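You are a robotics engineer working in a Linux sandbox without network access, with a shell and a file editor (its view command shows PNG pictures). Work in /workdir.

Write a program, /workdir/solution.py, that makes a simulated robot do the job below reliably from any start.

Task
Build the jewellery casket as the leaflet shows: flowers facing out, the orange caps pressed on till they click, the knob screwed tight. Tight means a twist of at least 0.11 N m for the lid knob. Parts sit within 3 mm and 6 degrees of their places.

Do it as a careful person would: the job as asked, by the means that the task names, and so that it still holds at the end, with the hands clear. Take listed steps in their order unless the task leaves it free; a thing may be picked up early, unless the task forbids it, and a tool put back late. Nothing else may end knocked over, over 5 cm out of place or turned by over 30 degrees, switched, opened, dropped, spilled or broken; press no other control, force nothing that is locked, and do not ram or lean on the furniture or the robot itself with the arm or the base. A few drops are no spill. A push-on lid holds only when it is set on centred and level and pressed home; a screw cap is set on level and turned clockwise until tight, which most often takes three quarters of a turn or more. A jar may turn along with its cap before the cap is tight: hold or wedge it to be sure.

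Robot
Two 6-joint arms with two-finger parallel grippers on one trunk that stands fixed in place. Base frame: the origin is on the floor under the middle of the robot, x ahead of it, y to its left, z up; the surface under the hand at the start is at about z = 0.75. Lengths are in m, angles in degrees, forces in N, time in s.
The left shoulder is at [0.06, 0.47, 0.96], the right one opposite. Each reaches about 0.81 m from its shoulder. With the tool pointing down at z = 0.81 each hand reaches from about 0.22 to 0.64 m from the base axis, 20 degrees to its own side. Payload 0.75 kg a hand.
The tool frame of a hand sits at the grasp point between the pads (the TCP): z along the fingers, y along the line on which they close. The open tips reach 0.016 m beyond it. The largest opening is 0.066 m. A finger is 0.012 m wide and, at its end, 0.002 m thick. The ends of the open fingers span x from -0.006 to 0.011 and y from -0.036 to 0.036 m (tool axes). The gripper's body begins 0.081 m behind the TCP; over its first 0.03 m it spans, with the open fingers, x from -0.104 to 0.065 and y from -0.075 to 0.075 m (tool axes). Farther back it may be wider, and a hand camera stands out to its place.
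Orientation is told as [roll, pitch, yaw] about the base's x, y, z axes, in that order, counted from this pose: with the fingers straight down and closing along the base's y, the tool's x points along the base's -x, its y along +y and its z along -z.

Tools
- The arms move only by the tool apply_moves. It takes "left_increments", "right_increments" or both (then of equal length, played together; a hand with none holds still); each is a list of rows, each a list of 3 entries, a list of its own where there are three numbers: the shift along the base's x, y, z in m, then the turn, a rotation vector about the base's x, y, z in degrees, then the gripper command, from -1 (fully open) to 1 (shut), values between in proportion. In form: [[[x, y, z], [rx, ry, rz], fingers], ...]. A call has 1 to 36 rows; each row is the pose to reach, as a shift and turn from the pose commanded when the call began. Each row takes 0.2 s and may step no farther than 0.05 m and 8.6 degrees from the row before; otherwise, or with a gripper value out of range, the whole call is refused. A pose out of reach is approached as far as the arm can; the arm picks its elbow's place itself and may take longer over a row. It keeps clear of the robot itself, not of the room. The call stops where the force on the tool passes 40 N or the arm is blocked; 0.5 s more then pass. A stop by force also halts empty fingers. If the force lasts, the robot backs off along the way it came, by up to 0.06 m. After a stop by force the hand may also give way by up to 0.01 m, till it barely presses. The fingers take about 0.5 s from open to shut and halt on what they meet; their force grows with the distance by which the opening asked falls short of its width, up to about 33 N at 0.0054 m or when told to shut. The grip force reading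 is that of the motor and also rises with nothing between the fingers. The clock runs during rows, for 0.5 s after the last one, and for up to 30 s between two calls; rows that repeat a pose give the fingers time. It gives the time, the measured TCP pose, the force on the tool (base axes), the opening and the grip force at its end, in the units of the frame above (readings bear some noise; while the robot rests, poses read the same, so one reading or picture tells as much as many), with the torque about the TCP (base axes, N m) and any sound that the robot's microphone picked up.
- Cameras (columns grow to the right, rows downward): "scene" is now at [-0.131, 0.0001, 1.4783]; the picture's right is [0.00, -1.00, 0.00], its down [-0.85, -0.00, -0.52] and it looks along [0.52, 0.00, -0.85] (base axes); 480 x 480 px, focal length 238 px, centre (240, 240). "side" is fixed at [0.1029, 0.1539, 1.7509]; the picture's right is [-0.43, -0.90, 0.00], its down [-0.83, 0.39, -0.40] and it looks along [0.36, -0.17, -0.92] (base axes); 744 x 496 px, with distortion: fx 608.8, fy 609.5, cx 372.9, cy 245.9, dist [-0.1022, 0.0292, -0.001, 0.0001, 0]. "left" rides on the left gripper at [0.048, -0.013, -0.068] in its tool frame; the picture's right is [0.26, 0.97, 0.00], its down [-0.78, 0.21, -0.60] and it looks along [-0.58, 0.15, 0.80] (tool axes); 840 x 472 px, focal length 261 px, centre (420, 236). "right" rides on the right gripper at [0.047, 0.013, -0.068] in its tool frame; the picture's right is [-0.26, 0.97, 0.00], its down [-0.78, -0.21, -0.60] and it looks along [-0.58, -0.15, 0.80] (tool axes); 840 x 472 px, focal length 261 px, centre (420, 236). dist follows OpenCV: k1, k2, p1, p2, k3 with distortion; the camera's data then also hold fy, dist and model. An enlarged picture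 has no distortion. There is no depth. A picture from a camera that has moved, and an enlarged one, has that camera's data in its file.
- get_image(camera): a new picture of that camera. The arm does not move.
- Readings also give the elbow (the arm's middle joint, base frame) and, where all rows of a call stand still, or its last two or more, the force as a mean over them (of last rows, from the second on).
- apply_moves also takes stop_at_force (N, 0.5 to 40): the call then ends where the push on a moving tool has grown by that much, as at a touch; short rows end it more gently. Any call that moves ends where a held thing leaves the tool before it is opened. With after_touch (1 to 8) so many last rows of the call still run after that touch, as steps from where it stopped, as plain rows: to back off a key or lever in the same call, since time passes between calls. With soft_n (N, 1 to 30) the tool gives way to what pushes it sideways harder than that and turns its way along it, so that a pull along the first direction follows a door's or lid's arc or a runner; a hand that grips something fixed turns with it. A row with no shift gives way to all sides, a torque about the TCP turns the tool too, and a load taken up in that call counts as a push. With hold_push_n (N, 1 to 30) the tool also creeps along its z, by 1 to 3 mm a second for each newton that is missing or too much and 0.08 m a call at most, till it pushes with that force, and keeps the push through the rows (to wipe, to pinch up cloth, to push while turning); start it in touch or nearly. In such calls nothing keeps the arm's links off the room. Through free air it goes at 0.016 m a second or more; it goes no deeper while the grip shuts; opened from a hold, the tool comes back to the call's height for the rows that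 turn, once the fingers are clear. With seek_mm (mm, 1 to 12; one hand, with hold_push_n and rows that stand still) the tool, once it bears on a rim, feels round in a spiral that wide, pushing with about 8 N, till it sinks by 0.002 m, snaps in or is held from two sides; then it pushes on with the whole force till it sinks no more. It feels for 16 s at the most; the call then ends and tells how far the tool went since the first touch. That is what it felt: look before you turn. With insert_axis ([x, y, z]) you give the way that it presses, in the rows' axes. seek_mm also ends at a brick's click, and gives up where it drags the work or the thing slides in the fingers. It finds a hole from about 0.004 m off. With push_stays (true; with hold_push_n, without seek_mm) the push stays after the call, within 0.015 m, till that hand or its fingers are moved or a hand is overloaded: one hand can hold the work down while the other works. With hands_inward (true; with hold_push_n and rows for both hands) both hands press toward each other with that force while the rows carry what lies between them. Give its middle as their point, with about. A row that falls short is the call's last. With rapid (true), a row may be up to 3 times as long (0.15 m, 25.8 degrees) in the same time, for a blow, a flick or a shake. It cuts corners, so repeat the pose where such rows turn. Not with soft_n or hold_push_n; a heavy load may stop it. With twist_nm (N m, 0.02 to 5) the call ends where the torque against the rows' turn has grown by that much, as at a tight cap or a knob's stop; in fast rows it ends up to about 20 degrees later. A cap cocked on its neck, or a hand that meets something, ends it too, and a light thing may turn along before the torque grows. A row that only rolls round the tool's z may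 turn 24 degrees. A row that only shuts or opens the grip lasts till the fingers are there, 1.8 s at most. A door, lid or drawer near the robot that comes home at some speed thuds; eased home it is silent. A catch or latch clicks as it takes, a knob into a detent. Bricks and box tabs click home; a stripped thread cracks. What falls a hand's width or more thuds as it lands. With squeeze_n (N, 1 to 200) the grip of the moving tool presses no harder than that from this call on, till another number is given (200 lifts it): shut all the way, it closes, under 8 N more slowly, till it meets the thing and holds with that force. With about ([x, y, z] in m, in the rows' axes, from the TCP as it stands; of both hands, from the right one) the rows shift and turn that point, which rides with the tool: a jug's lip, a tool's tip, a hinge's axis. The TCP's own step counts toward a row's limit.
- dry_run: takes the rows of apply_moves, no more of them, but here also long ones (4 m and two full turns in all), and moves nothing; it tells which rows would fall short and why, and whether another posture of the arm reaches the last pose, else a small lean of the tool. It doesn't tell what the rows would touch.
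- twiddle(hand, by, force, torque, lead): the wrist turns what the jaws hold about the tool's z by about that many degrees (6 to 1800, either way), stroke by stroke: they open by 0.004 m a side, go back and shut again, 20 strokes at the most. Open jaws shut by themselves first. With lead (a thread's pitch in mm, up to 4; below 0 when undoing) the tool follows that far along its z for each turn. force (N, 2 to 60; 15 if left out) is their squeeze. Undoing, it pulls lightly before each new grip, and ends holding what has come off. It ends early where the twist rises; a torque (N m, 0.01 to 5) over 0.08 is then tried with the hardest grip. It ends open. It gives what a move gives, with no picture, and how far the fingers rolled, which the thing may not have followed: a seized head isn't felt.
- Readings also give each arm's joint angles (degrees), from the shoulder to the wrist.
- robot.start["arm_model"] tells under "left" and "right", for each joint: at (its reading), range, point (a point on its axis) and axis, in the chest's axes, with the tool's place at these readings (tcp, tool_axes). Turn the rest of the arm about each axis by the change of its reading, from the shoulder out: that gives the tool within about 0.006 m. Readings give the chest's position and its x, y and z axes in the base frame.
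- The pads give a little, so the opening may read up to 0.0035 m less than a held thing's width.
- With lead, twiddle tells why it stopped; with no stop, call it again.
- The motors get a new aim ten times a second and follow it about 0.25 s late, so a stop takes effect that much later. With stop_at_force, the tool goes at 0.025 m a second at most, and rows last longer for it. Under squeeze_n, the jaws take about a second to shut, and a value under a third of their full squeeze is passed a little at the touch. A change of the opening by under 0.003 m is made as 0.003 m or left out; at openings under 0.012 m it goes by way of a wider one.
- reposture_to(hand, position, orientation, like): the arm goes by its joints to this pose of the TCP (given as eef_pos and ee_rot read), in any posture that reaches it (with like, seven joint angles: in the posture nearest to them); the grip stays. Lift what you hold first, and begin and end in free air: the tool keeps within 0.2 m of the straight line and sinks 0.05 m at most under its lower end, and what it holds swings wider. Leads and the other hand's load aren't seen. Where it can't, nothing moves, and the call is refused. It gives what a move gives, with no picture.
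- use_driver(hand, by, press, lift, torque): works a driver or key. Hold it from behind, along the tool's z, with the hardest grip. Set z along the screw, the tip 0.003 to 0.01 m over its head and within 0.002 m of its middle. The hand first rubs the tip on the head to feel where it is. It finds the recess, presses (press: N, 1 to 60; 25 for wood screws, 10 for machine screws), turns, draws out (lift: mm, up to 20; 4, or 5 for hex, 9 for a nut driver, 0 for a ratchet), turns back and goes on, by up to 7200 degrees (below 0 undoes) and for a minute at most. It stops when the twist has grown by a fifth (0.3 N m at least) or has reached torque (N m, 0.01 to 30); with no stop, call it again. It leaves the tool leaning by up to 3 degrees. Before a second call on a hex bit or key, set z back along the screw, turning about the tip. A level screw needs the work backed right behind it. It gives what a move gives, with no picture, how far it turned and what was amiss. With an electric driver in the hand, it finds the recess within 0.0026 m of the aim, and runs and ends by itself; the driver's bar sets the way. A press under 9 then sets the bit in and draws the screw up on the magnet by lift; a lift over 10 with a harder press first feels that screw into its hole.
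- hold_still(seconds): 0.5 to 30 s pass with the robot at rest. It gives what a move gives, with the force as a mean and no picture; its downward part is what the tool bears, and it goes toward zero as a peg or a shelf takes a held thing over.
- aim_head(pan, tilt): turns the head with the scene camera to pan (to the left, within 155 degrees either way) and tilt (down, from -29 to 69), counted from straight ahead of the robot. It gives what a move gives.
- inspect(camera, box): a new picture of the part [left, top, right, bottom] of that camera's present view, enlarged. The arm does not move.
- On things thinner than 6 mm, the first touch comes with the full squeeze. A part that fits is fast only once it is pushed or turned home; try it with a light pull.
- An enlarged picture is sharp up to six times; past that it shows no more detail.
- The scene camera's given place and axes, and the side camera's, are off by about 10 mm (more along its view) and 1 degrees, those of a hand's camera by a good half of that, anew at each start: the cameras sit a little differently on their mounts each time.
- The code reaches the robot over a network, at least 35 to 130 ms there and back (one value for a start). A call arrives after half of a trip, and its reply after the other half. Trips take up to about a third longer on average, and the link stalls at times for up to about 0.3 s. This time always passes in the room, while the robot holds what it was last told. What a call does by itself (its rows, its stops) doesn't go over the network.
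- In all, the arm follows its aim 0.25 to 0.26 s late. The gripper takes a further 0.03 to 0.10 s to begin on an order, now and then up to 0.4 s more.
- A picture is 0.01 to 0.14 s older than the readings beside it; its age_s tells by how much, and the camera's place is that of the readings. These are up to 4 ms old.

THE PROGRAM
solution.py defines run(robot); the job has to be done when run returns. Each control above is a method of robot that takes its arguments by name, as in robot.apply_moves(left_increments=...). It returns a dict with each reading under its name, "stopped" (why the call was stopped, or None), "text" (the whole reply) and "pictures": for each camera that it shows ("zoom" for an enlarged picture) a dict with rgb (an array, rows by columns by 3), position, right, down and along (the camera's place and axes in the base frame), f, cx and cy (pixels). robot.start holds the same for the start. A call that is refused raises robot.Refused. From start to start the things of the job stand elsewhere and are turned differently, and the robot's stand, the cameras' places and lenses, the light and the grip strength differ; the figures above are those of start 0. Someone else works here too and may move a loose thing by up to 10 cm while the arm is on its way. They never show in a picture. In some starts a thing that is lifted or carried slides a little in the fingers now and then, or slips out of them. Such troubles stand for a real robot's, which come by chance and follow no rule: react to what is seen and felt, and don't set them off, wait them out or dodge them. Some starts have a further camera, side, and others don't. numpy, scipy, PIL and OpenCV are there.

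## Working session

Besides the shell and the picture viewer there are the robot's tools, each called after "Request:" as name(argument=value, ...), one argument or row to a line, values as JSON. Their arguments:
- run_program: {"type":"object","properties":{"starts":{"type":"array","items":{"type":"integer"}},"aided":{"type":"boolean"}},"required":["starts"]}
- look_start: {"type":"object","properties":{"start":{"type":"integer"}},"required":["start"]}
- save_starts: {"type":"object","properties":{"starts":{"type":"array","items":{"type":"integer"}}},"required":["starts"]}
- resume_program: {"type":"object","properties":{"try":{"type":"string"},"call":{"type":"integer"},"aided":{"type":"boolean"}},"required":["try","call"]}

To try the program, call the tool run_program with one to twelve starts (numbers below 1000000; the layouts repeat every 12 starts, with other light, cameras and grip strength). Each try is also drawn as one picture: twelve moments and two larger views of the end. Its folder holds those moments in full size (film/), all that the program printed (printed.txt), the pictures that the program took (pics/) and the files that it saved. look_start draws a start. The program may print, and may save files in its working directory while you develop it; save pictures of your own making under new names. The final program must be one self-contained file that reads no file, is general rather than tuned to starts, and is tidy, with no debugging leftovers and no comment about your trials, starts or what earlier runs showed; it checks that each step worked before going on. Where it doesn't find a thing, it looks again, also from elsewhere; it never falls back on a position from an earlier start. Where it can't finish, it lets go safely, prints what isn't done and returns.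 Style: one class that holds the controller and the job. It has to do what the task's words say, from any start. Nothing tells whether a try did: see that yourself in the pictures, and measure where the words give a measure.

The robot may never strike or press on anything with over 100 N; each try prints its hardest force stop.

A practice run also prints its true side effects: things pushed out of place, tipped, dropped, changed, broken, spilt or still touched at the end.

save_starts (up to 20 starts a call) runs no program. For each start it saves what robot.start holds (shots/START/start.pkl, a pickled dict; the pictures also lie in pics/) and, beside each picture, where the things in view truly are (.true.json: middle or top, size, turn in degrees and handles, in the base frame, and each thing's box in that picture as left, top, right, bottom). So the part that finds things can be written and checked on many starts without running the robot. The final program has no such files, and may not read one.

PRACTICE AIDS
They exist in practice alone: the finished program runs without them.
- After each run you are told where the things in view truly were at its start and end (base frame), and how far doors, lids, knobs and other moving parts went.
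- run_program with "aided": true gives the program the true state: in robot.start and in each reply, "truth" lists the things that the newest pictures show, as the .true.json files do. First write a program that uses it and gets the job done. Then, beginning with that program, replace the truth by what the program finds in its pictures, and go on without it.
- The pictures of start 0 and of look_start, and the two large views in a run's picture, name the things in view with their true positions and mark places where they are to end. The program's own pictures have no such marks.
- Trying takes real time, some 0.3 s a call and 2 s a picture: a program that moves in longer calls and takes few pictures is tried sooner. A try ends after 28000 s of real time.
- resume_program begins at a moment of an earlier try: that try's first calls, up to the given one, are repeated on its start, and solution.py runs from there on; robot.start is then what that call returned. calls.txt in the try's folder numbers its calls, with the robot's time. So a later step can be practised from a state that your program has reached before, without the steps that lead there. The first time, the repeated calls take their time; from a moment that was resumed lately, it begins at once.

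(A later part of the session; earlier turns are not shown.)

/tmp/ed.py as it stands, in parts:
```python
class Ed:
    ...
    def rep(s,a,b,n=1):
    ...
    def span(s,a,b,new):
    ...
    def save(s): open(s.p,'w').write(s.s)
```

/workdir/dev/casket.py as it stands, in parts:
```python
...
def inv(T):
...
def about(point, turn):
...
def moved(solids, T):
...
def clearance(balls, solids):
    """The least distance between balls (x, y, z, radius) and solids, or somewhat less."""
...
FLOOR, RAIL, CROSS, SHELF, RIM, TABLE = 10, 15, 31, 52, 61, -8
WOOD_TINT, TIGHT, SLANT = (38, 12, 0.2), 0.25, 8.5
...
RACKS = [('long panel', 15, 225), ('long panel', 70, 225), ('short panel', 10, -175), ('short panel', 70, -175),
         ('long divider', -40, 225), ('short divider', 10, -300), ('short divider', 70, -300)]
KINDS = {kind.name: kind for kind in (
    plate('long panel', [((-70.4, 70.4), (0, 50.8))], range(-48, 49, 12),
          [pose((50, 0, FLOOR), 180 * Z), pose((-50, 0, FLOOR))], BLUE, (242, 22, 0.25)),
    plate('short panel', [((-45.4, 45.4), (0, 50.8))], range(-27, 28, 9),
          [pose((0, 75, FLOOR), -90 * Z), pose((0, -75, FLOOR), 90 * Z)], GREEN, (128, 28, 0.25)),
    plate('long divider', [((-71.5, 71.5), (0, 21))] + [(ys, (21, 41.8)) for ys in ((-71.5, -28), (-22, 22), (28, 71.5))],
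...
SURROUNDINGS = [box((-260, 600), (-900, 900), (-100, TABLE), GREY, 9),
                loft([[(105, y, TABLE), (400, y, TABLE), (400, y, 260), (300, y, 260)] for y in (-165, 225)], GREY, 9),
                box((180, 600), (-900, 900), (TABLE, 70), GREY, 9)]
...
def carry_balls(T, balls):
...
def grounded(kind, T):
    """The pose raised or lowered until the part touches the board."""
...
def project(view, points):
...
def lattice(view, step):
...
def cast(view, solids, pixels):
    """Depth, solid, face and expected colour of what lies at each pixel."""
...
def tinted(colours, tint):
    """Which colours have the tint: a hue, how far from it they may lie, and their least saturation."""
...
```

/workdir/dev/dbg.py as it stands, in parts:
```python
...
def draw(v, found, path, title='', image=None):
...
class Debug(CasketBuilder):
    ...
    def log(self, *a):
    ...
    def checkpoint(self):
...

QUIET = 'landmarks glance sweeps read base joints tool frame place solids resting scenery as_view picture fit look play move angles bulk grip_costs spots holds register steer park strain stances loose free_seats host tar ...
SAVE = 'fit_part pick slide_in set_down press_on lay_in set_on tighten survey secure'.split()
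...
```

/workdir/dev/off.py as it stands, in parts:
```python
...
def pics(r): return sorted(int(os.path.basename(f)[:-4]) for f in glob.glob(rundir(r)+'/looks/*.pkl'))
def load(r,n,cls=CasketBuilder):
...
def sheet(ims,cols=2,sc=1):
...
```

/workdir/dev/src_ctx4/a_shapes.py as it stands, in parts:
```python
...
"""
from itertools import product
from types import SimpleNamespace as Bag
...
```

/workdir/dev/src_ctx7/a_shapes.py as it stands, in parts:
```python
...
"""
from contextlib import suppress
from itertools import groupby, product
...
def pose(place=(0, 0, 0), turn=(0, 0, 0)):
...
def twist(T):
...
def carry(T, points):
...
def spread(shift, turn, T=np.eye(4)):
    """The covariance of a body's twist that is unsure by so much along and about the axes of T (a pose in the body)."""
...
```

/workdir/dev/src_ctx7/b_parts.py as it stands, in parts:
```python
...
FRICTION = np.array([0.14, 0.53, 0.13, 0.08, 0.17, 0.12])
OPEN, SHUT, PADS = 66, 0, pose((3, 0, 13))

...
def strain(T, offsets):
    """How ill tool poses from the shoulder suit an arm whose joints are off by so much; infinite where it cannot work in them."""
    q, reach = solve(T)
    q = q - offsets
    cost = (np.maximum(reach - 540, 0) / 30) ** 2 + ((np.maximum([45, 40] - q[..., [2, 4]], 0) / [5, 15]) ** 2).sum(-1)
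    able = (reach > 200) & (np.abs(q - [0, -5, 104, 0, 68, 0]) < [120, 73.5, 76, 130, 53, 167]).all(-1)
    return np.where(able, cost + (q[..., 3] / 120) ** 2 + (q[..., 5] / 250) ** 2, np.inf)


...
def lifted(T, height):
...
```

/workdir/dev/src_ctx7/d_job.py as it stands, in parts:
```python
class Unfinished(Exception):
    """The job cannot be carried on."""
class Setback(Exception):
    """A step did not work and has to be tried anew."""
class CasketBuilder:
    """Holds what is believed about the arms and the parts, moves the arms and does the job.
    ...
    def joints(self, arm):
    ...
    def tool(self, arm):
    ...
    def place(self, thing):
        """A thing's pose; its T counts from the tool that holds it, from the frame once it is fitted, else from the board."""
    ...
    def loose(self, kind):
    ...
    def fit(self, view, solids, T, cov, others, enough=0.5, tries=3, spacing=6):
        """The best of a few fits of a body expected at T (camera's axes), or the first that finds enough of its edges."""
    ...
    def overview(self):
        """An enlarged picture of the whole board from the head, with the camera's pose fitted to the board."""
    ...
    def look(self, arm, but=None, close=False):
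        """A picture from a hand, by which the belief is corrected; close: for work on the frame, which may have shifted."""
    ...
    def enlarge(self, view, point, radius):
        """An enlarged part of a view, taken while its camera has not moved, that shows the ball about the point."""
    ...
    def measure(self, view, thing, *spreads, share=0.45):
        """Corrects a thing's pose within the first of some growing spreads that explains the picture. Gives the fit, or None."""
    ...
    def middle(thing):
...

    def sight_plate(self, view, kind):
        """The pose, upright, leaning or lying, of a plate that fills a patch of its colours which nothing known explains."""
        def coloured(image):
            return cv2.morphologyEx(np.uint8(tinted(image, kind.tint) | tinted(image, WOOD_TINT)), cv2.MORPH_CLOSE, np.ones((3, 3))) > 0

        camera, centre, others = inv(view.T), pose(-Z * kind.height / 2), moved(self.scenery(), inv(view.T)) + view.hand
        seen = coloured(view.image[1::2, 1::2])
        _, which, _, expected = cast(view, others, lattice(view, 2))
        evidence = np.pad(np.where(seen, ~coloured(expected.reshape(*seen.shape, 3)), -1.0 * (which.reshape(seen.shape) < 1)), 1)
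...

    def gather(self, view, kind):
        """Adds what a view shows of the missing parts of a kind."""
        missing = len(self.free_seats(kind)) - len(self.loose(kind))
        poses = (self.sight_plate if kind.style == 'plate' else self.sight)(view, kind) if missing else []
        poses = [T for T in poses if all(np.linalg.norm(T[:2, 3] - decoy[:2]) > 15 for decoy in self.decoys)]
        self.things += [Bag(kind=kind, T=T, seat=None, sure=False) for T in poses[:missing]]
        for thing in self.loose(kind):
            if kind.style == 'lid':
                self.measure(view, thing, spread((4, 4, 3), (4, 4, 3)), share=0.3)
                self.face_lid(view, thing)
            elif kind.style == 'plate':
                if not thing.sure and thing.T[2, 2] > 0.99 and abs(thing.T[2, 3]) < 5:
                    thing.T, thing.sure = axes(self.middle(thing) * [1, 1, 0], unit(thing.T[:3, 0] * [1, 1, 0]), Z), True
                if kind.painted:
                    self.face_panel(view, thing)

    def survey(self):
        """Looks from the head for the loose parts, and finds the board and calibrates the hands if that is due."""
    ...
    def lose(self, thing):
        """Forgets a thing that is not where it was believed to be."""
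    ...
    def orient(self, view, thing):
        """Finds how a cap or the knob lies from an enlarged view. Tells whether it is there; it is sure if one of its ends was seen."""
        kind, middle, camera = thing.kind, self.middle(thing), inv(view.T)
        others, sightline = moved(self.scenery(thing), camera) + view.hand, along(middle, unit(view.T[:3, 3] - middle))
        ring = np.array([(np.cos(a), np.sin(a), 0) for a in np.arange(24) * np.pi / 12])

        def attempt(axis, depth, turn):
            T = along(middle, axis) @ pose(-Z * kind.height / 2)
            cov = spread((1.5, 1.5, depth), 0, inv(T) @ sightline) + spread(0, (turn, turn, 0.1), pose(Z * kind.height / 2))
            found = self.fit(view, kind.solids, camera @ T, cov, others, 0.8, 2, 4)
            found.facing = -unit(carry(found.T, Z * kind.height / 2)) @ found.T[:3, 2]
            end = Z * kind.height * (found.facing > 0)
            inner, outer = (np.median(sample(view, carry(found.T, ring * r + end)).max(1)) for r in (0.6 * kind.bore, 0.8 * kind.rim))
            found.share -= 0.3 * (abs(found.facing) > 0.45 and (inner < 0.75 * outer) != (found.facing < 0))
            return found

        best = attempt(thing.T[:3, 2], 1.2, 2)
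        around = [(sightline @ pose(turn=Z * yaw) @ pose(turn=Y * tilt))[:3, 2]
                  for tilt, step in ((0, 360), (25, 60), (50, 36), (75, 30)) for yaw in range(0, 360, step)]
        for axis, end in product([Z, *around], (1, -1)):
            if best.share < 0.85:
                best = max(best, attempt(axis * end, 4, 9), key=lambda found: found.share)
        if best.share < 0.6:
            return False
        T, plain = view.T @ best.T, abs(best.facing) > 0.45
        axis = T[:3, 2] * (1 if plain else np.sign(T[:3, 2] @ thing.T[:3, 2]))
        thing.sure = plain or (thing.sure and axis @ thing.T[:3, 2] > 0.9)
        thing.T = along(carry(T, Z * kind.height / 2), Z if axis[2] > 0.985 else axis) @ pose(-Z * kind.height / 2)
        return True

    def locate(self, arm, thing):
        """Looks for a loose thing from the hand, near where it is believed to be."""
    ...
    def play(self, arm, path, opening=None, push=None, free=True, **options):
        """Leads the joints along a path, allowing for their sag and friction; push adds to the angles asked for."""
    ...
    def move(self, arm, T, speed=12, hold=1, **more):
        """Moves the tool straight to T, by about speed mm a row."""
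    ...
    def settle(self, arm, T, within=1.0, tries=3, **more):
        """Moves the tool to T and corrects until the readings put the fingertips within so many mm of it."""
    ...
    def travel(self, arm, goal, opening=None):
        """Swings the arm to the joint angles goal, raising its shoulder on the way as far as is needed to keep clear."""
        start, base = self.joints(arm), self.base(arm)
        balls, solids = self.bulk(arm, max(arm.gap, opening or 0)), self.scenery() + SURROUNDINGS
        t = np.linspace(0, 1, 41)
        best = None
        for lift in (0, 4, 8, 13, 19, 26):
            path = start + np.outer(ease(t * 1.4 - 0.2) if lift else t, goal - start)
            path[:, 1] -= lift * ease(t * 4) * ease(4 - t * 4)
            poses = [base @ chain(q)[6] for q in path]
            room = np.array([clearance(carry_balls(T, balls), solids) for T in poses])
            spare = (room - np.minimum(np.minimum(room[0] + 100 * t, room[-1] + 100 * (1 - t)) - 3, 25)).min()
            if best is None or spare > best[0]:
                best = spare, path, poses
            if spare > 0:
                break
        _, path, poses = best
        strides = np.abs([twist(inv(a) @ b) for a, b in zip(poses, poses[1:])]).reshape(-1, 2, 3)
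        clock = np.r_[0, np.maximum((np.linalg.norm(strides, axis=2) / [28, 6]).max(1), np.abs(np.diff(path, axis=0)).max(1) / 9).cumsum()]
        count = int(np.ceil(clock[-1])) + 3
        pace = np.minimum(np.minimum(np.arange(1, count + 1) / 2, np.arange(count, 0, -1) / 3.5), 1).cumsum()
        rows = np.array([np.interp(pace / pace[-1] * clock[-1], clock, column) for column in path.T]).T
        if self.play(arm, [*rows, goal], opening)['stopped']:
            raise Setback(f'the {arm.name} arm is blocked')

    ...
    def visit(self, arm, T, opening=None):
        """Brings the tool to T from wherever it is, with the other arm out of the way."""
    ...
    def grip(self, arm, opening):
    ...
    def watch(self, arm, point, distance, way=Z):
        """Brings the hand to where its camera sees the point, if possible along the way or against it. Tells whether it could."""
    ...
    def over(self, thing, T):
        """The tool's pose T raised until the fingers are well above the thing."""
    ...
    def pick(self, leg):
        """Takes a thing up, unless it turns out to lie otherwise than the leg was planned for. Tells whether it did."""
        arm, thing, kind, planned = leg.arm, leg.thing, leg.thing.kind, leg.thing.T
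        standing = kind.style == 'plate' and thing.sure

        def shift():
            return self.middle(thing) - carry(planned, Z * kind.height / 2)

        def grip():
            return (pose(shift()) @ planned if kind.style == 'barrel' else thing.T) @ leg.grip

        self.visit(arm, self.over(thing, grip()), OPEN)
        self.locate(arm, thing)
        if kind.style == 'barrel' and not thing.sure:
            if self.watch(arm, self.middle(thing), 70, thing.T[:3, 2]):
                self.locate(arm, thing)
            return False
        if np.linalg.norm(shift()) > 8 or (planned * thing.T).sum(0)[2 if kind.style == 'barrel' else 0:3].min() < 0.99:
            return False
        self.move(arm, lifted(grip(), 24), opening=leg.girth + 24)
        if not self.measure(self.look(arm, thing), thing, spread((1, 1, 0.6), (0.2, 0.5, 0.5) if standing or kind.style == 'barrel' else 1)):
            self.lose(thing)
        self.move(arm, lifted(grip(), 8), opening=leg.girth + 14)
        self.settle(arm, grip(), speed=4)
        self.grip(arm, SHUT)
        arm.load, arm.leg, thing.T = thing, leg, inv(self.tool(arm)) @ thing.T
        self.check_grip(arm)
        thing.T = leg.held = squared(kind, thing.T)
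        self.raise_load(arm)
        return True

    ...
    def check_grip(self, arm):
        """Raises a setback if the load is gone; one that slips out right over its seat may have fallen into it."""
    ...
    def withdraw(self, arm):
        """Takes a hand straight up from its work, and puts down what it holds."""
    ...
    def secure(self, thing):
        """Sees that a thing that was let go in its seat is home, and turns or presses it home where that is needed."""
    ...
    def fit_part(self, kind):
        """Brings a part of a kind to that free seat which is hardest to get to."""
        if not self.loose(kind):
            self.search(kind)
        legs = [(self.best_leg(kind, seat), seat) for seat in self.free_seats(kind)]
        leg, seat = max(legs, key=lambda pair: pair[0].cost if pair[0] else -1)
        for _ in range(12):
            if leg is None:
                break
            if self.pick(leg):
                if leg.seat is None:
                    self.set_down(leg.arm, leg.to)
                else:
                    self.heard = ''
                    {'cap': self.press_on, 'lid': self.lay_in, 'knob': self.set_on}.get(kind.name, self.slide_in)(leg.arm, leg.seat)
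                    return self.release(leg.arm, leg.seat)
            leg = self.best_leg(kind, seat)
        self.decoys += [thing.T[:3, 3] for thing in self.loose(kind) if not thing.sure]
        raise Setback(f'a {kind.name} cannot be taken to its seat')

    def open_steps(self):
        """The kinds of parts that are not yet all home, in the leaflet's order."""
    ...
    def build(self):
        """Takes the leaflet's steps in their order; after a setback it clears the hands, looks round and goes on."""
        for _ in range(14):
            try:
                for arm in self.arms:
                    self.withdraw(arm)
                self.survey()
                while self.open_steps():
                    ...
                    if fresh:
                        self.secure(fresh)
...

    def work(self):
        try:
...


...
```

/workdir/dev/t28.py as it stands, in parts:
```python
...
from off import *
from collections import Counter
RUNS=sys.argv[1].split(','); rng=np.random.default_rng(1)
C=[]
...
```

```bash
cd /workdir/dev; cat src/a_shapes.py | sed -n 1,129p | grep -E "^def |^    \"\"\"" | cut -c1-170; grep -n -A8 "^def along" src/a_shapes.py; cat src/c_vision.py
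```

```text
def pose(place=(0, 0, 0), turn=(0, 0, 0)):
def axes(place, x, z):
def inv(T):
def twist(T):
def untwist(t):
def carry(T, points):
def about(point, turn):
def along(place, axis):
    """A pose whose z is the axis and whose y is level."""
def blend(A, B, share):
def steps(A, B, shift, turn):
    """How many steps of so much shift and turn lead from one pose to another."""
def between(A, B, shift, turn):
def spread(shift, turn, T=np.eye(4)):
    """The covariance of a body's twist that is unsure by so much along and about the axes of T (a pose in the body)."""
def unit(v):
def loft(rings, colour, doubt, bevel=0.4, smooth=False, paint=None):
    """A convex solid through rings of corners. Its edges lie within doubt of the real ones."""
def box(xs, ys, zs, colour, doubt, **more):
def lathe(profile, colour, doubt, sides=20, **more):
def moved(solids, T):
def clearance(balls, solids):
    """The least distance between balls (x, y, z, radius) and solids, or somewhat less."""
53:def along(place, axis):
54-    """A pose whose z is the axis and whose y is level."""
55-    return pose(place, Z * np.degrees(np.arctan2(axis[1], axis[0]))) @ pose(turn=Y * np.degrees(np.arccos(np.clip(axis[2], -1, 1))))
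56-
57-
58-def blend(A, B, share):
59-    return pose((B - A)[:3, 3] * share) @ A @ pose(turn=twist(inv(A) @ B)[3:] * share)
60-
61-
# Fitting solids to a picture. Here poses and solids are in the camera's axes.

def project(view, points):
    return points[..., :2] / np.maximum(points[..., 2:], 1) * view.f + view.c


def rays(view, pixels):
    return np.c_[(pixels - view.c) / view.f, np.ones(len(pixels))]


def lattice(view, step):
    return np.stack(np.meshgrid(*(np.arange(step // 2, n, step) for n in view.size)), -1).reshape(-1, 2)


def cast(view, solids, pixels):
    """Depth, solid, face and expected colour of what lies at each pixel."""
    ray = rays(view, pixels)
    depth, which, face = np.full(len(ray), np.inf), np.full(len(ray), -1), np.zeros(len(ray), int)
    colour = np.tile(np.array(GREY, float), (len(ray), 1))
    for k, s in enumerate(solids):
        near = np.arange(len(ray))
        if s.corners[:, 2].min() > 1:
            uv = project(view, s.corners)
            near = np.flatnonzero(((pixels >= uv.min(0)) & (pixels <= uv.max(0))).all(1))
        if not len(near):
            continue
        slope = ray[near] @ s.normals.T + 1e-12
        t = s.offsets / slope
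        entries = np.where(slope < 0, t, -np.inf)
        entry = entries.max(1)
        hit = (entry < np.where(slope > 0, t, np.inf).min(1)) & (entry > 0) & (entry < depth[near])
        at, f = near[hit], entries[hit].argmax(1)
        depth[at], which[at], face[at] = entry[hit], k, f
        colour[at] = s.colours[f] * (0.65 + 0.35 * (s.normals[f] @ view.up)[:, None])
    return depth, which, face, colour


def subset(marks, keep):
    return Bag(**{name: values[keep] for name, values in vars(marks).items()})


def outline(view, solids, others, spacing):
    """Marks on the edges that the solids should show, with the step in colour expected across each.

    Between faces of one colour either side may be the brighter one.
    """
    def joined(value):
        return np.concatenate([value(k, s) for k, s in enumerate(solids)])

    e = Bag(ends=joined(lambda k, s: s.corners[s.edges[:, :2]]), front=joined(lambda k, s: s.offsets[s.edges[:, 2:]] < 0),
            faces=joined(lambda k, s: s.edges[:, 2:]), outward=joined(lambda k, s: s.normals[s.edges[:, 2:]].sum(1)),
            traits=joined(lambda k, s: np.tile([k, s.doubt, s.bevel, s.smooth], (len(s.edges), 1))),
            soft=joined(lambda k, s: s.smooth & (s.edges[:, 2:].max(1) < len(s.offsets) - 2)))
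    e.edge = np.arange(len(e.ends))
    e = subset(e, e.front.any(1) & ~(e.front.all(1) & e.soft) & (e.ends[:, :, 2].max(1) > 13))
    for i in (0, 1):
        a, b = e.ends[:, i], e.ends[:, 1 - i]
        a += (b - a) * (np.maximum(12 - a[:, 2], 0) / np.maximum(b[:, 2] - a[:, 2], 1))[:, None]
    uv = project(view, e.ends)
    e.length = np.linalg.norm(uv[:, 1] - uv[:, 0], axis=1)
    e.normals = unit((uv[:, 1] - uv[:, 0])[:, ::-1] * [-1, 1])
    e = subset(e, (e.length > np.where(e.traits[:, 3], 0.5, 4)) & (uv.max(1) > 0).all(1) & (uv.min(1) < view.size).all(1))
    counts = np.clip(e.length / spacing, 1, 400).astype(int)
    m = subset(e, np.repeat(np.arange(len(counts)), counts))
    share = (np.arange(counts.sum()) - np.repeat(counts.cumsum() - counts, counts) + 0.5) / np.repeat(counts, counts)
    a, b = m.ends[:, 0], m.ends[:, 1]
    m.points = a + (b - a) * (share * a[:, 2] / (share * a[:, 2] + (1 - share) * b[:, 2]))[:, None]
    m = subset(m, ((project(view, m.points) > 3) & (project(view, m.points) < view.size - 4)).all(1))
    uv, depth = project(view, m.points), m.points[:, 2]
    solid, m.doubt, bevel, m.smooth = m.traits.T
    found = cast(view, solids + others, np.vstack([uv - 1.2 * m.normals, uv + 1.2 * m.normals]))
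    depths, which, face, colour = (np.array(np.split(values, 2)) for values in found)
    own = (which == solid) & ((face == m.faces[:, 0]) | (face == m.faces[:, 1]) | (m.smooth > 0))
    step = (colour[1] - colour[0]) @ OPPONENT.T
    apart = (np.linalg.norm(step, axis=1) > 5) | (own.all(0) & (face[0] != face[1])) | (depths.max(0) > depth + 4 + 6 * depth / view.f)
    m.either = (np.abs(unit(colour[1]) - unit(colour[0])).max(1) < 1e-6) & (np.ptp(colour[0], axis=1) > 5) & apart
    step[m.either] = 0.22 * colour[:, m.either].max(0) @ OPPONENT.T
    m.strength, m.step = np.linalg.norm(step, axis=1), unit(step)
    m.run = np.where(m.smooth, -20 * solid - 10 + np.arctan2(*m.normals.T) // 0.5, m.edge)
    m.sides = which[0] + 199 * which[1] + 0.5 * m.soft
    grazing = np.cross(m.ends[:, 0], m.ends[:, 1])
    out = np.where(m.front.all(1)[:, None], m.outward, grazing * np.sign((grazing * m.outward).sum(1))[:, None])
    m.points = m.points + (unit(out) - 2 * m.outward / (m.outward ** 2).sum(1)[:, None]) * bevel[:, None]
    return subset(m, own.any(0) & (own | (depths > depth - 2 - 6 * depth / view.f)).all(0) & (m.strength > 5))


def balance(view, solids):
    """Sets the picture's colours so that the board looks as grey as it is."""
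    pixels = lattice(view, 16)
    _, which, _, colour = cast(view, solids, pixels)
    seen = view.image[tuple(pixels[(which >= 0) & (np.abs(colour - GREY).max(1) < 1)].T[::-1])]
    seen = seen[(seen.min(1) > 0.6 * seen.max(1)) & (seen.max(1) > 60)]
    view.gain = (GREY / np.median(seen, 0)).astype(np.float32) if len(seen) > 10 else 1
    view.image, view.gradients = view.image * view.gain, {}


def sample(view, points):
    """The picture's colours at the points."""
    return cv2.remap(view.image, project(view, points)[None].astype(np.float32), None, cv2.INTER_LINEAR)[0]


def tinted(colours, tint):
    """Which colours have the tint: a hue, how far from it they may lie, and their least saturation."""
    hue, saturation, value = cv2.split(cv2.cvtColor(np.float32(colours / 255), cv2.COLOR_RGB2HSV))
    return (np.abs((hue - tint[0] + 180) % 360 - 180) < tint[1]) & (saturation > tint[2]) & (value > 0.13)


def cover(view, solids, margin=0):
    """The mask of the pixels that the solids cover."""
    mask = np.zeros(view.size[::-1], np.uint8)
    for s in solids:
        if s.corners[:, 2].max() > 5:
            uv = project(view, np.maximum(s.corners, [-np.inf, -np.inf, 5]))
            cv2.fillConvexPoly(mask, cv2.convexHull(uv.round().astype(np.int32)), 1)
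    return cv2.dilate(mask, np.ones((2 * margin + 1,) * 2)) > 0


def patches(mask, bridge):
    """The convex outlines of the mask's patches, with gaps of so many pixels bridged."""
    closed = cv2.morphologyEx(mask.astype(np.uint8), cv2.MORPH_CLOSE, np.ones((bridge + 1, bridge + 1)))
    contours = cv2.findContours(closed, cv2.RETR_EXTERNAL, cv2.CHAIN_APPROX_NONE)[0]
    return [cv2.convexHull(c)[:, 0].astype(np.float32) for c in contours if cv2.contourArea(c) > 8]


def adapt(view, marks, width):
    """Blends the expected steps with those that the picture shows along each run of marks, as light and shade vary."""
    uv = project(view, marks.points)[:, None] + np.array([[-width], [width]]) * marks.normals[:, None]
    colours = cv2.remap(view.image, uv.astype(np.float32), None, cv2.INTER_LINEAR) @ OPPONENT.T
    _, group = np.unique(np.c_[marks.run, marks.sides], axis=0, return_inverse=True)
    step = marks.step * marks.strength[:, None]
    sums = np.array([(colours[:, 1] - colours[:, 0])[group == g].sum(0) for g in range(group.max() + 1)])[group]
    step[marks.either & ((sums * step).sum(1) < 0)] *= -1
    step = 0.35 * step + 0.65 * (sums + step) / (np.bincount(group)[group, None] + 1)
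    marks.strength, marks.step = np.maximum(np.linalg.norm(step, axis=1), 10), unit(step)


def response(view, marks, pixels, blur):
    """How much of the step in colour at each pixel (marks by places by 2) is the expected one, and how much is not."""
    if blur not in view.gradients:
        soft = cv2.GaussianBlur(view.image @ OPPONENT.T, (0, 0), blur)
        view.gradients[blur] = [cv2.Sobel(soft, cv2.CV_32F, *d, ksize=1) * (1.25 * blur) for d in ((1, 0), (0, 1))]
    gx, gy = (cv2.remap(g, pixels.astype(np.float32), None, cv2.INTER_LINEAR) for g in view.gradients[blur])
    wanted = (marks.normals[:, :, None] * marks.step[:, None]).astype(np.float32)
    good = (gx @ wanted[:, 0, :, None] + gy @ wanted[:, 1, :, None])[..., 0]
    good[marks.either] = np.abs(good[marks.either])
    return good, np.sqrt(np.maximum(np.einsum('nkc,nkc->nk', gx, gx) + np.einsum('nkc,nkc->nk', gy, gy) - good ** 2, 0))


def flow(view, points, T):
    """The shift in pixels of the points for each twist of the body at T."""
    x, y, z = points.T
    lens = np.zeros((len(z), 2, 3))
    lens[:, 0, 0] = lens[:, 1, 1] = view.f / z
    lens[:, 0, 2], lens[:, 1, 2] = -view.f * x / z ** 2, -view.f * y / z ** 2
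    shift = lens @ T[:3, :3]
    return np.concatenate([shift, np.radians(np.cross(carry(inv(T), points)[:, None], shift))], 2)


def search(view, marks, T, cov, rng):
    """Searches the spread cov about T for the pose whose edges best meet the picture's."""
    marks = subset(marks, rng.permutation(len(marks.points))[:350])
    uv, J = project(view, marks.points), flow(view, marks.points, T)
    mean, now, weight = np.zeros(6), cov, inv(cov)
    for _ in range(9):
        reach = np.sqrt(np.median(np.einsum('nai,ij,naj->n', J, now, J)) / 2)
        if reach < 2:
            break
        blur = min((1.5, 2.5, 4, 6), key=lambda b: abs(b - reach / 3))
        tries = mean + rng.standard_normal((700, 6)) @ np.linalg.cholesky(now).T * 1.2
        good, wrong = response(view, marks, uv[:, None] + (J @ tries.T).transpose(0, 2, 1), blur)
        score = np.clip((good - 0.5 * wrong) / (0.5 * marks.strength[:, None]), 0, 1).mean(0)
        best = tries[np.argsort(0.001 * ((tries @ weight) * tries).sum(1) - score)[:30]]
        share = np.linspace(1, 0.1, 30) ** 2
        mean = share @ best / share.sum()
        now = np.cov(best.T, aweights=share) + 0.1 * now
    return T @ untwist(mean)


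def match(view, marks, reach, blur):
    """The three likeliest offsets across each mark at which the picture shows the expected step, and their merits."""
    steps = np.linspace(-reach, reach, 2 * int(np.ceil(2 * reach / blur)) + 1)
    good, wrong = response(view, marks, project(view, marks.points)[:, None] + steps[:, None] * marks.normals[:, None], blur)
    a, b, c = good[:, :-2], good[:, 1:-1], good[:, 2:]
    peak = (b > a) & (b >= c) & (b > 0.15 * marks.strength[:, None] + 1) & (b > 0.8 * wrong[:, 1:-1])
    offsets = steps[1:-1] + (steps[1] - steps[0]) * 0.5 * (a - c) / np.minimum(a - 2 * b + c, -1e-6)
    merit = np.where(peak, np.minimum(b / (0.6 * marks.strength[:, None]), 1), 0)
    order = np.argsort(-np.where(peak, b, 0), 1)[:, :3]
    return np.take_along_axis(offsets, order, 1), np.take_along_axis(merit, order, 1)


def fit(view, solids, T0, cov, others, rng, spacing=6):
    """The pose of a body that is expected at T0 with spread cov; share is the part of its edges that was found."""
    weight, T, scale = inv(cov), T0, max(1.0, view.f / 520)
    for stage in (None, (10, 1.5, 4), (5, 1.5, 2), (3.5, 1.0, 1.2)):
        marks = outline(view, moved(solids, T), others, spacing)
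        if len(marks.points) < 8:
            return Bag(T=T0, cov=cov, share=0, count=0, marks=marks)
        if stage is None:
            T = search(view, marks, T, cov, rng)
            continue
        reach, blur, width = stage
        if reach < 6:
            adapt(view, marks, 1.5 * blur * scale)
        offsets, merit = match(view, marks, reach * scale, round(blur * scale ** 0.7, 1))
        J = np.einsum('na,nai->ni', marks.normals, flow(view, marks.points, T))
        doubt = marks.doubt * view.f / marks.points[:, 2]
        _, group, count = np.unique(marks.run, return_inverse=True, return_counts=True)
        variance = 0.5 ** 2 + count[group] * (0.15 ** 2 + doubt ** 2)
        drift, step = twist(inv(T0) @ T), np.zeros(6)
        for slack in (2, 1.5, 1.2, 1, 1, 1):
            miss = offsets - (J @ step)[:, None]
            trust = merit / (1 + miss ** 2 / ((slack * width) ** 2 * scale / 2 + doubt[:, None] ** 2)) ** 2
            best = np.arange(len(J)), trust.argmax(1)
            w = trust[best] / variance
            known = J.T @ (J * w[:, None]) + weight
            step = np.linalg.solve(known, J.T @ (w * offsets[best]) - weight @ drift)
        T = T @ untwist(step)
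    marks.trust, marks.offset, marks.shift = trust[best], offsets[best], J @ step
    return Bag(T=T, cov=inv(known), share=(marks.trust > 0.2).mean(), count=(marks.trust > 0.2).sum(), marks=marks)
```

```bash
cd /workdir/dev; cat t33.py; python3 - <<'E'
from ed import Ed
e=Ed('b_parts.py')
e.rep("OPEN, SHUT, PADS = 66","MIDWAY, LEEWAY = np.array([(0, -5, 104, 0, 68, 0), (120, 73.5, 76, 130, 53, 167)])\nOPEN, SHUT, PADS = 66")
e.rep("(np.abs(q - [0, -5, 104, 0, 68, 0]) < [120, 73.5, 76, 130, 53, 167]).all(-1)","(np.abs(q - MIDWAY) < LEEWAY).all(-1)")
e.save()
e=Ed('d_job.py')
e.rep("""        start, base = self.joints(arm), self.base(arm)
        balls""","""        if (np.abs(goal - self.belief[arm.slots] - MIDWAY) > LEEWAY + 15).any():
            raise Setback(f'the {arm.name} arm cannot reach its work')
        start, base = self.joints(arm), self.base(arm)
        balls""")
e.rep("""        if self.play(arm, [*rows, goal], opening)['stopped']:
""","""        if self.play(arm, [*rows, goal], opening)['stopped'] or np.abs(self.joints(arm) - goal).max() > 15:
""")
e.rep("Z if axis[2] > 0.985 else axis) @ pose(-Z * kind.height / 2)\n        return True","Z * np.sign(axis[2]) if abs(axis[2]) > 0.985 else axis) @ pose(-Z * kind.height / 2)\n        return True")
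e.span("        arm, thing, kind, planned = leg.arm","        self.grip(arm, SHUT)\n        arm.load, arm.leg","""        arm, thing, kind, planned = leg.arm, leg.thing, leg.thing.kind, leg.thing.T
        self.visit(arm, self.over(thing, planned @ leg.grip), OPEN)
        self.locate(arm, thing)
        if kind.style == 'barrel':
            if not thing.sure:
                if self.watch(arm, self.middle(thing), 70, thing.T[:3, 2]):
                    self.locate(arm, thing)
                return False
            thing.T = thing.T @ pose(turn=Z * twist(inv(thing.T) @ planned)[5])
        if np.linalg.norm(self.middle(thing) - carry(planned, Z * kind.height / 2)) > 8 or (planned * thing.T).sum(0)[:3].min() < 0.99:
            return False
        self.move(arm, lifted(thing.T @ leg.grip, 24), opening=leg.girth + 24)
        turn = (0.2, 0.5, 0.5) if thing.sure and kind.style != 'lid' else 1
        if not self.measure(self.look(arm, thing), thing, spread((1, 1, 0.6), turn)):
            self.lose(thing)
        self.move(arm, lifted(thing.T @ leg.grip, 8), opening=leg.girth + 14)
        self.settle(arm, thing.T @ leg.grip, speed=4)
""")
e.save()
E
cat ed.py; grep -n -A32 "def pick" src/d_job.py
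```

```text
from off import *
r='020_start21'
b,d=load(r,100); w=load(r,99)[1]; z=load(r,101)[1]
seq=[w,d]
class F2(Fake):
    def aim_head(s,**k): return None
    def get_image(s,**k): return seq.pop(0)['reply'] if seq else z['reply']
    inspect=get_image
b.robot=F2(d)
v=b.overview()
ims=[]
of=b.fit
def fit2(view,*a,**k):
    f=of(view,*a,**k); print(round(f.share,2),f.count,twist(v.T@a[1]),twist(v.T@f.T)); ims.append(draw(view,f,None)); return f
b.fit=fit2
t0=time.time(); print([twist(T) for T in b.sight_plate(v,KINDS['long panel'])],time.time()-t0)
sheet(ims,4,.5)
class Ed:
    def __init__(s,p): s.p='/workdir/dev/src/'+p; s.s=open(s.p).read()
    def rep(s,a,b,n=1):
        assert s.s.count(a)==n,(a,s.s.count(a)); s.s=s.s.replace(a,b)
    def span(s,a,b,new):
        i=s.s.index(a); j=s.s.index(b,i); s.s=s.s[:i]+new+s.s[j:]
    def save(s): open(s.p,'w').write(s.s)
651:    def pick(self, leg):
652-        """Takes a thing up, unless it turns out to lie otherwise than the leg was planned for. Tells whether it did."""
653-        arm, thing, kind, planned = leg.arm, leg.thing, leg.thing.kind, leg.thing.T
654-        self.visit(arm, self.over(thing, planned @ leg.grip), OPEN)
655-        self.locate(arm, thing)
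656-        if kind.style == 'barrel':
657-            if not thing.sure:
658-                if self.watch(arm, self.middle(thing), 70, thing.T[:3, 2]):
659-                    self.locate(arm, thing)
660-                return False
661-            thing.T = thing.T @ pose(turn=Z * twist(inv(thing.T) @ planned)[5])
662-        if np.linalg.norm(self.middle(thing) - carry(planned, Z * kind.height / 2)) > 8 or (planned * thing.T).sum(0)[:3].min() < 0.99:
663-            return False
664-        self.move(arm, lifted(thing.T @ leg.grip, 24), opening=leg.girth + 24)
665-        turn = (0.2, 0.5, 0.5) if thing.sure and kind.style != 'lid' else 1
666-        if not self.measure(self.look(arm, thing), thing, spread((1, 1, 0.6), turn)):
667-            self.lose(thing)
668-        self.move(arm, lifted(thing.T @ leg.grip, 8), opening=leg.girth + 14)
669-        self.settle(arm, thing.T @ leg.grip, speed=4)
670-        self.grip(arm, SHUT)
671-        arm.load, arm.leg, thing.T = thing, leg, inv(self.tool(arm)) @ thing.T
672-        self.check_grip(arm)
673-        thing.T = leg.held = squared(kind, thing.T)
674-        self.raise_load(arm)
675-        return True
676-
677-    def release(self, arm, seat=None):
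678-        thing = arm.load
679-        T = self.place(thing)
680-        thing.T, thing.seat, thing.sure, thing.arm, arm.load = T if seat is None else inv(self.frame()) @ T, seat, seat is None, arm, None
681-        self.grip(arm, arm.leg.girth + 14)
682-        self.move(arm, self.over(thing, self.tool(arm)), speed=10)
683-
```

```bash
cd /workdir/dev; python3 - <<'E'
from ed import Ed
e=Ed('d_job.py')
e.span("    def sight_plate(self, view, kind):","    def gather(","""    def guess_plate(self, view, kind, evidence):
        \"\"\"Rough poses of a plate (in a rack, upright, leaning or lying) that fill a patch of the evidence, each with its spread.\"\"\"
        centre = pose(Z * kind.height / 2)
        ys, zs = np.linspace(8 - kind.half, kind.half - 8, 6), np.linspace(7, kind.height - 7, 3)
        inside = list(product((0,), ys, zs))
        around = [*product((0,), ys, (-9, kind.height + 9)), *product((0,), (-kind.half - 9, kind.half + 9), zs)]
        anywhere = np.array([*product(range(-230, 171, 8), range(-430, 431, 8), (0,)), *product(range(-48, 49, 8), range(-72, 73, 8), (RIM,))])
        racked = np.array([(x, y + shift, 0) for _, x, y in RACKS for shift in range(-24, 25, 8)])

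        def best(places, roll, yaw):
            T = grounded(kind, pose(turn=Z * yaw) @ pose(turn=Y * roll) @ inv(centre))
            uv = project(view, carry(inv(view.T), places)[:, None] + carry(T, inside + around) @ view.T[:3, :3])
            votes = np.pad(evidence, 1)[tuple(np.clip(uv // 2 + 1, 0, view.size // 2 + 1).astype(int).T[::-1])]
            scores = votes[:len(inside)].mean(0) - 0.5 * votes[len(inside):].mean(0)
            return scores.max(), pose(places[scores.argmax()]) @ T

        guesses = [(*best(racked, 0, 0), spread((0.3, 6, 0.3), (0.2, 1.5, 0.3)))]
        for roll in (-45, 0, 45, 90):
            score, T = max((best(anywhere, roll, yaw) for yaw in range(0, 180, 10)), key=lambda guess: guess[0])
            cov = spread((5, 5, 0.7), (1, 1, 6), inv(T) @ pose(carry(T, centre[:3, 3])))
            guesses.append((score, T, cov + spread(0, (0, 12 if roll % 90 else 1, 0), centre)))
        return [(T, cov) for score, T, cov in guesses if score > 0.25]

    def sight_plate(self, view, kind):
        \"\"\"The pose of a plate that best explains the edges and the patch of its colours which nothing known does.\"\"\"
        def coloured(image):
            return cv2.morphologyEx(np.uint8(tinted(image, kind.tint) | tinted(image, WOOD_TINT)), cv2.MORPH_CLOSE, np.ones((3, 3))) > 0

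        camera, scenery, middle = inv(view.T), self.scenery(), Z * kind.height / 2
        others, pixels, seen = moved(scenery, camera) + view.hand, lattice(view, 2), coloured(view.image[1::2, 1::2])
        depth, which, _, expected = (values.reshape(*seen.shape, -1).squeeze() for values in cast(view, others, pixels))
        evidence = np.where(seen, ~coloured(expected), -1.0 * (which < 1))
        fits = []
        for guess, cov in self.guess_plate(view, kind, evidence):
            zoom = self.enlarge(view, carry(guess, middle), kind.half + 25)
            for T in (guess, guess @ about(middle, 180 * (Z if kind.painted else X))):
                found = self.fit(zoom, kind.solids, camera @ T, cov, others[1:], 0.8, spacing=4)
                shown = cast(view, moved(kind.solids, found.T), pixels)[0].reshape(seen.shape) < depth + 3
                room = clearance(carry_balls(view.T @ found.T, kind.balls), scenery + SURROUNDINGS[:1])
                if found.share > 0.5 and abs(room) < 4.5:
                    fits.append((found.share, np.where(seen, evidence, -1)[shown].sum(), view.T @ found.T))
        most = max([filled for _, filled, _ in fits] + [1])
        return [T for _, filled, T in sorted(fits, key=lambda fit: -fit[0] - 0.5 * fit[1] / most) if filled > 0][:1]

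""")
e.save()
E
python3 build.py; grep -n "groupby" casket.py; cat build.py
cat > t40.py <<'E'
"""offline sight_plate on a logged survey: t40.py RUN n(overview zoom call) kind"""
from off import *
r,n,name=sys.argv[1],int(sys.argv[2]),sys.argv[3]
b,d=load(r,n); w=load(r,n-1)[1]
zs=[load(r,k)[1] for k in pics(r) if n<k<n+12]; zs=[z for z in zs if z['camera']=='scene' and z['region']]
seq=[w,d]
class F2(Fake):
    def aim_head(s,**k): return None
    def get_image(s,**k):
        if seq: return seq.pop(0)['reply']
        return min(zs,key=lambda z:np.abs(np.array(z['region'])-k['box']).sum())['reply']
    inspect=get_image
b.robot=F2(d)
v=b.overview()
ims=[]
of=b.fit
def fit2(view,*a,**k):
    f=of(view,*a,**k); T=v.T@f.T; print(round(f.share,2),f.count,twist(v.T@a[1]),twist(T), round(clearance(carry_balls(T, KINDS[name].balls), b.scenery() + SURROUNDINGS[:1]),1)); ims.append(draw(view,f,None)); return f
b.fit=fit2
t0=time.time(); print([twist(T) for T in b.sight_plate(v,KINDS[name])],time.time()-t0)
sheet(ims,4,.5)
E
python3 t40.py 023_start39 33 "long panel"
```

```text
7:from itertools import groupby, product
import glob
src=''.join(open(f).read() for f in sorted(glob.glob('/workdir/dev/src/*.py')))
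open('/workdir/dev/casket.py','w').write(src)
0.9 112 [ 70. 217.  -0.   0.  -0.   0.] [ 70.15 222.28   0.11  -0.07   0.49  -0.2 ] 0.0
0.9 112 [ 70. 217.  -0.  -0.  -0. 180.] [ 70.14 222.29   0.1    0.8    0.1  179.81] 0.0
0.6 74 [ 91.96 226.     1.77   0.   -45.     0.  ] [ 75.97 225.83  -6.59   0.29   0.46   0.28] -6.5
0.54 73 [ 91.96 226.     1.77 -68.88  -0.   166.3 ] [  91.24  236.15   22.87 -111.45    0.78  141.27] 11.2
0.24 42 [-222.  -14.   -0.    0.   -0.    0.] [-227.49  -14.     -0.05   -0.     -0.17   -0.08] 7.9
0.53 91 [-222.  -14.   -0.   -0.   -0.  180.] [-220.78  -19.65   -0.03   -4.42    0.1   179.87] 7.9
0.68 84 [ 56.04 234.     1.77   0.    45.     0.  ] [ 79.65 228.45 -11.1    0.62   0.99   0.64] -3.8
0.47 54 [ 56.04 234.     1.77  68.88   0.   166.3 ] [ 95.01 228.8  -29.94   4.37  11.5  173.19] -31.1
0.53 54 [ 64.6 234.    2.5  -0.   90.    0. ] [ 60.84 249.86   3.49   0.03  92.02   0.31] -5.0
0.27 16 [ 64.6  234.     2.5  127.28   0.   127.28] [ 47.39 249.57   2.56 127.58   0.18 126.57] -2.3
[array([ 70.15, 222.28,   0.11,  -0.07,   0.49,  -0.2 ])] 1.8466625213623047
```

```bash
cd /workdir/dev; python3 - <<'E'
from ed import Ed
e=Ed('a_shapes.py')
e.rep("from itertools import groupby, product","from itertools import product")
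e.rep("from contextlib import suppress","from collections import Counter\nfrom contextlib import suppress")
e.save()
e=Ed('d_job.py')
e.rep("""        self.decoys += [thing.T[:3, 3] for thing in self.loose(kind) if not thing.sure]
""","""        for thing in self.loose(kind):
            if not thing.sure:
                self.lose(thing)
""")
e.span("        for _ in range(14):\n            try:","    def work(self)","""        setbacks = Counter()
        while True:
            try:
                for arm in self.arms:
                    self.withdraw(arm)
                self.survey()
                while self.open_steps():
                    fresh = next((thing for thing in self.things if thing.seat is not None and not thing.sure), None)
                    if fresh:
                        self.secure(fresh)
                    else:
                        self.fit_part(self.open_steps()[0])
                return
            except (Setback, self.robot.Refused) as setback:
                setbacks[sum(thing.seat is not None and thing.sure for thing in self.things)] += 1
                if max(setbacks.values()) > 9:
                    raise Unfinished(setback)

""")
e.save()
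E
python3 build.py; sed -n 1,16p src/a_shapes.py
cat > drop.py <<'E'
"""Practice: the load is dropped on purpose now and then."""
from dbg import *
class Dropper(Debug):
    chance = {'plate': .55, 'barrel': .3, 'lid': .5}; carry = .3; pending = None
    def drop(self, arm):
        self.log('NOTE DROP', arm.load, self.place(arm.load))
        self.grip(arm, arm.leg.girth + 14); self.grip(arm, SHUT); self.check_grip(arm)
    def pick(self, leg):
        r = super().pick(leg)
        if not hasattr(self, 'dice'): self.dice, self.dropped = np.random.default_rng(int(abs(self.arms[0].mount[:3, 3]).sum() * 1e4)), set()
        key = sum(t.seat is not None for t in self.things)
        if r and key not in self.dropped and self.dice.random() < self.chance[leg.thing.kind.style]:
            self.dropped.add(key)
            if self.dice.random() < self.carry: self.pending = self.dice.uniform(.2, .8)
            else:
                self.move(leg.arm, pose(self.dice.normal(0, 2.5, 3) * [1, 1, 0]) @ self.tool(leg.arm)); self.drop(leg.arm)
        return r
    def play(self, arm, path, *a, **k):
        if self.pending and arm.load and len(path) > 5:
            n, self.pending = int(self.pending * len(path)), None
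            super().play(arm, path[:n], *a, **k); self.drop(arm)
        return super().play(arm, path, *a, **k)
def drops(robot, patience=40, limit=1e9, stop=None, resume=None, **more):
    b = Dropper(robot, resume); b.patience = patience; b.robot.limit = limit; vars(b).update(more)
    if stop: b.open_steps = lambda: [k for k in CasketBuilder.open_steps(b) if k.style in stop]
    try: b.work()
    except Exception:
        b.log(traceback.format_exc()); print(traceback.format_exc()[-120:])
    b.checkpoint()
E
cat > ../solution.py <<'E'
import sys; sys.path.insert(0,'/workdir/dev')
from drop import *
def run(robot): drops(robot, limit=1000, stop=('plate',), chance={'plate':.7})
E
sed -i "s/QUIET = 'landmarks/QUIET = 'guess_plate landmarks/" dbg.py; python3 -c "import drop"
```

```text
"""Builds the jewellery casket with two soft arms, guided by models of the parts that are fitted to the pictures.

Lengths are in mm and angles in degrees. Poses are 4 x 4 matrices; unless said otherwise they are in the board's axes,
whose origin lies on the board under the middle of the jig, with y along the board and z up.
"""
from collections import Counter
from contextlib import suppress
from itertools import product
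from types import SimpleNamespace as Bag

import cv2
import numpy as np
from scipy.spatial.transform import Rotation

GREY, WALNUT, WOOD, BLUE, GREEN = (140, 142, 140), (102, 76, 60), (180, 155, 116), (70, 62, 140), (75, 150, 90)
RED, ORANGE, YELLOW, BRASS, BLACK = (195, 35, 50), (225, 80, 45), (215, 200, 55), (130, 105, 40), (42, 42, 42)
```

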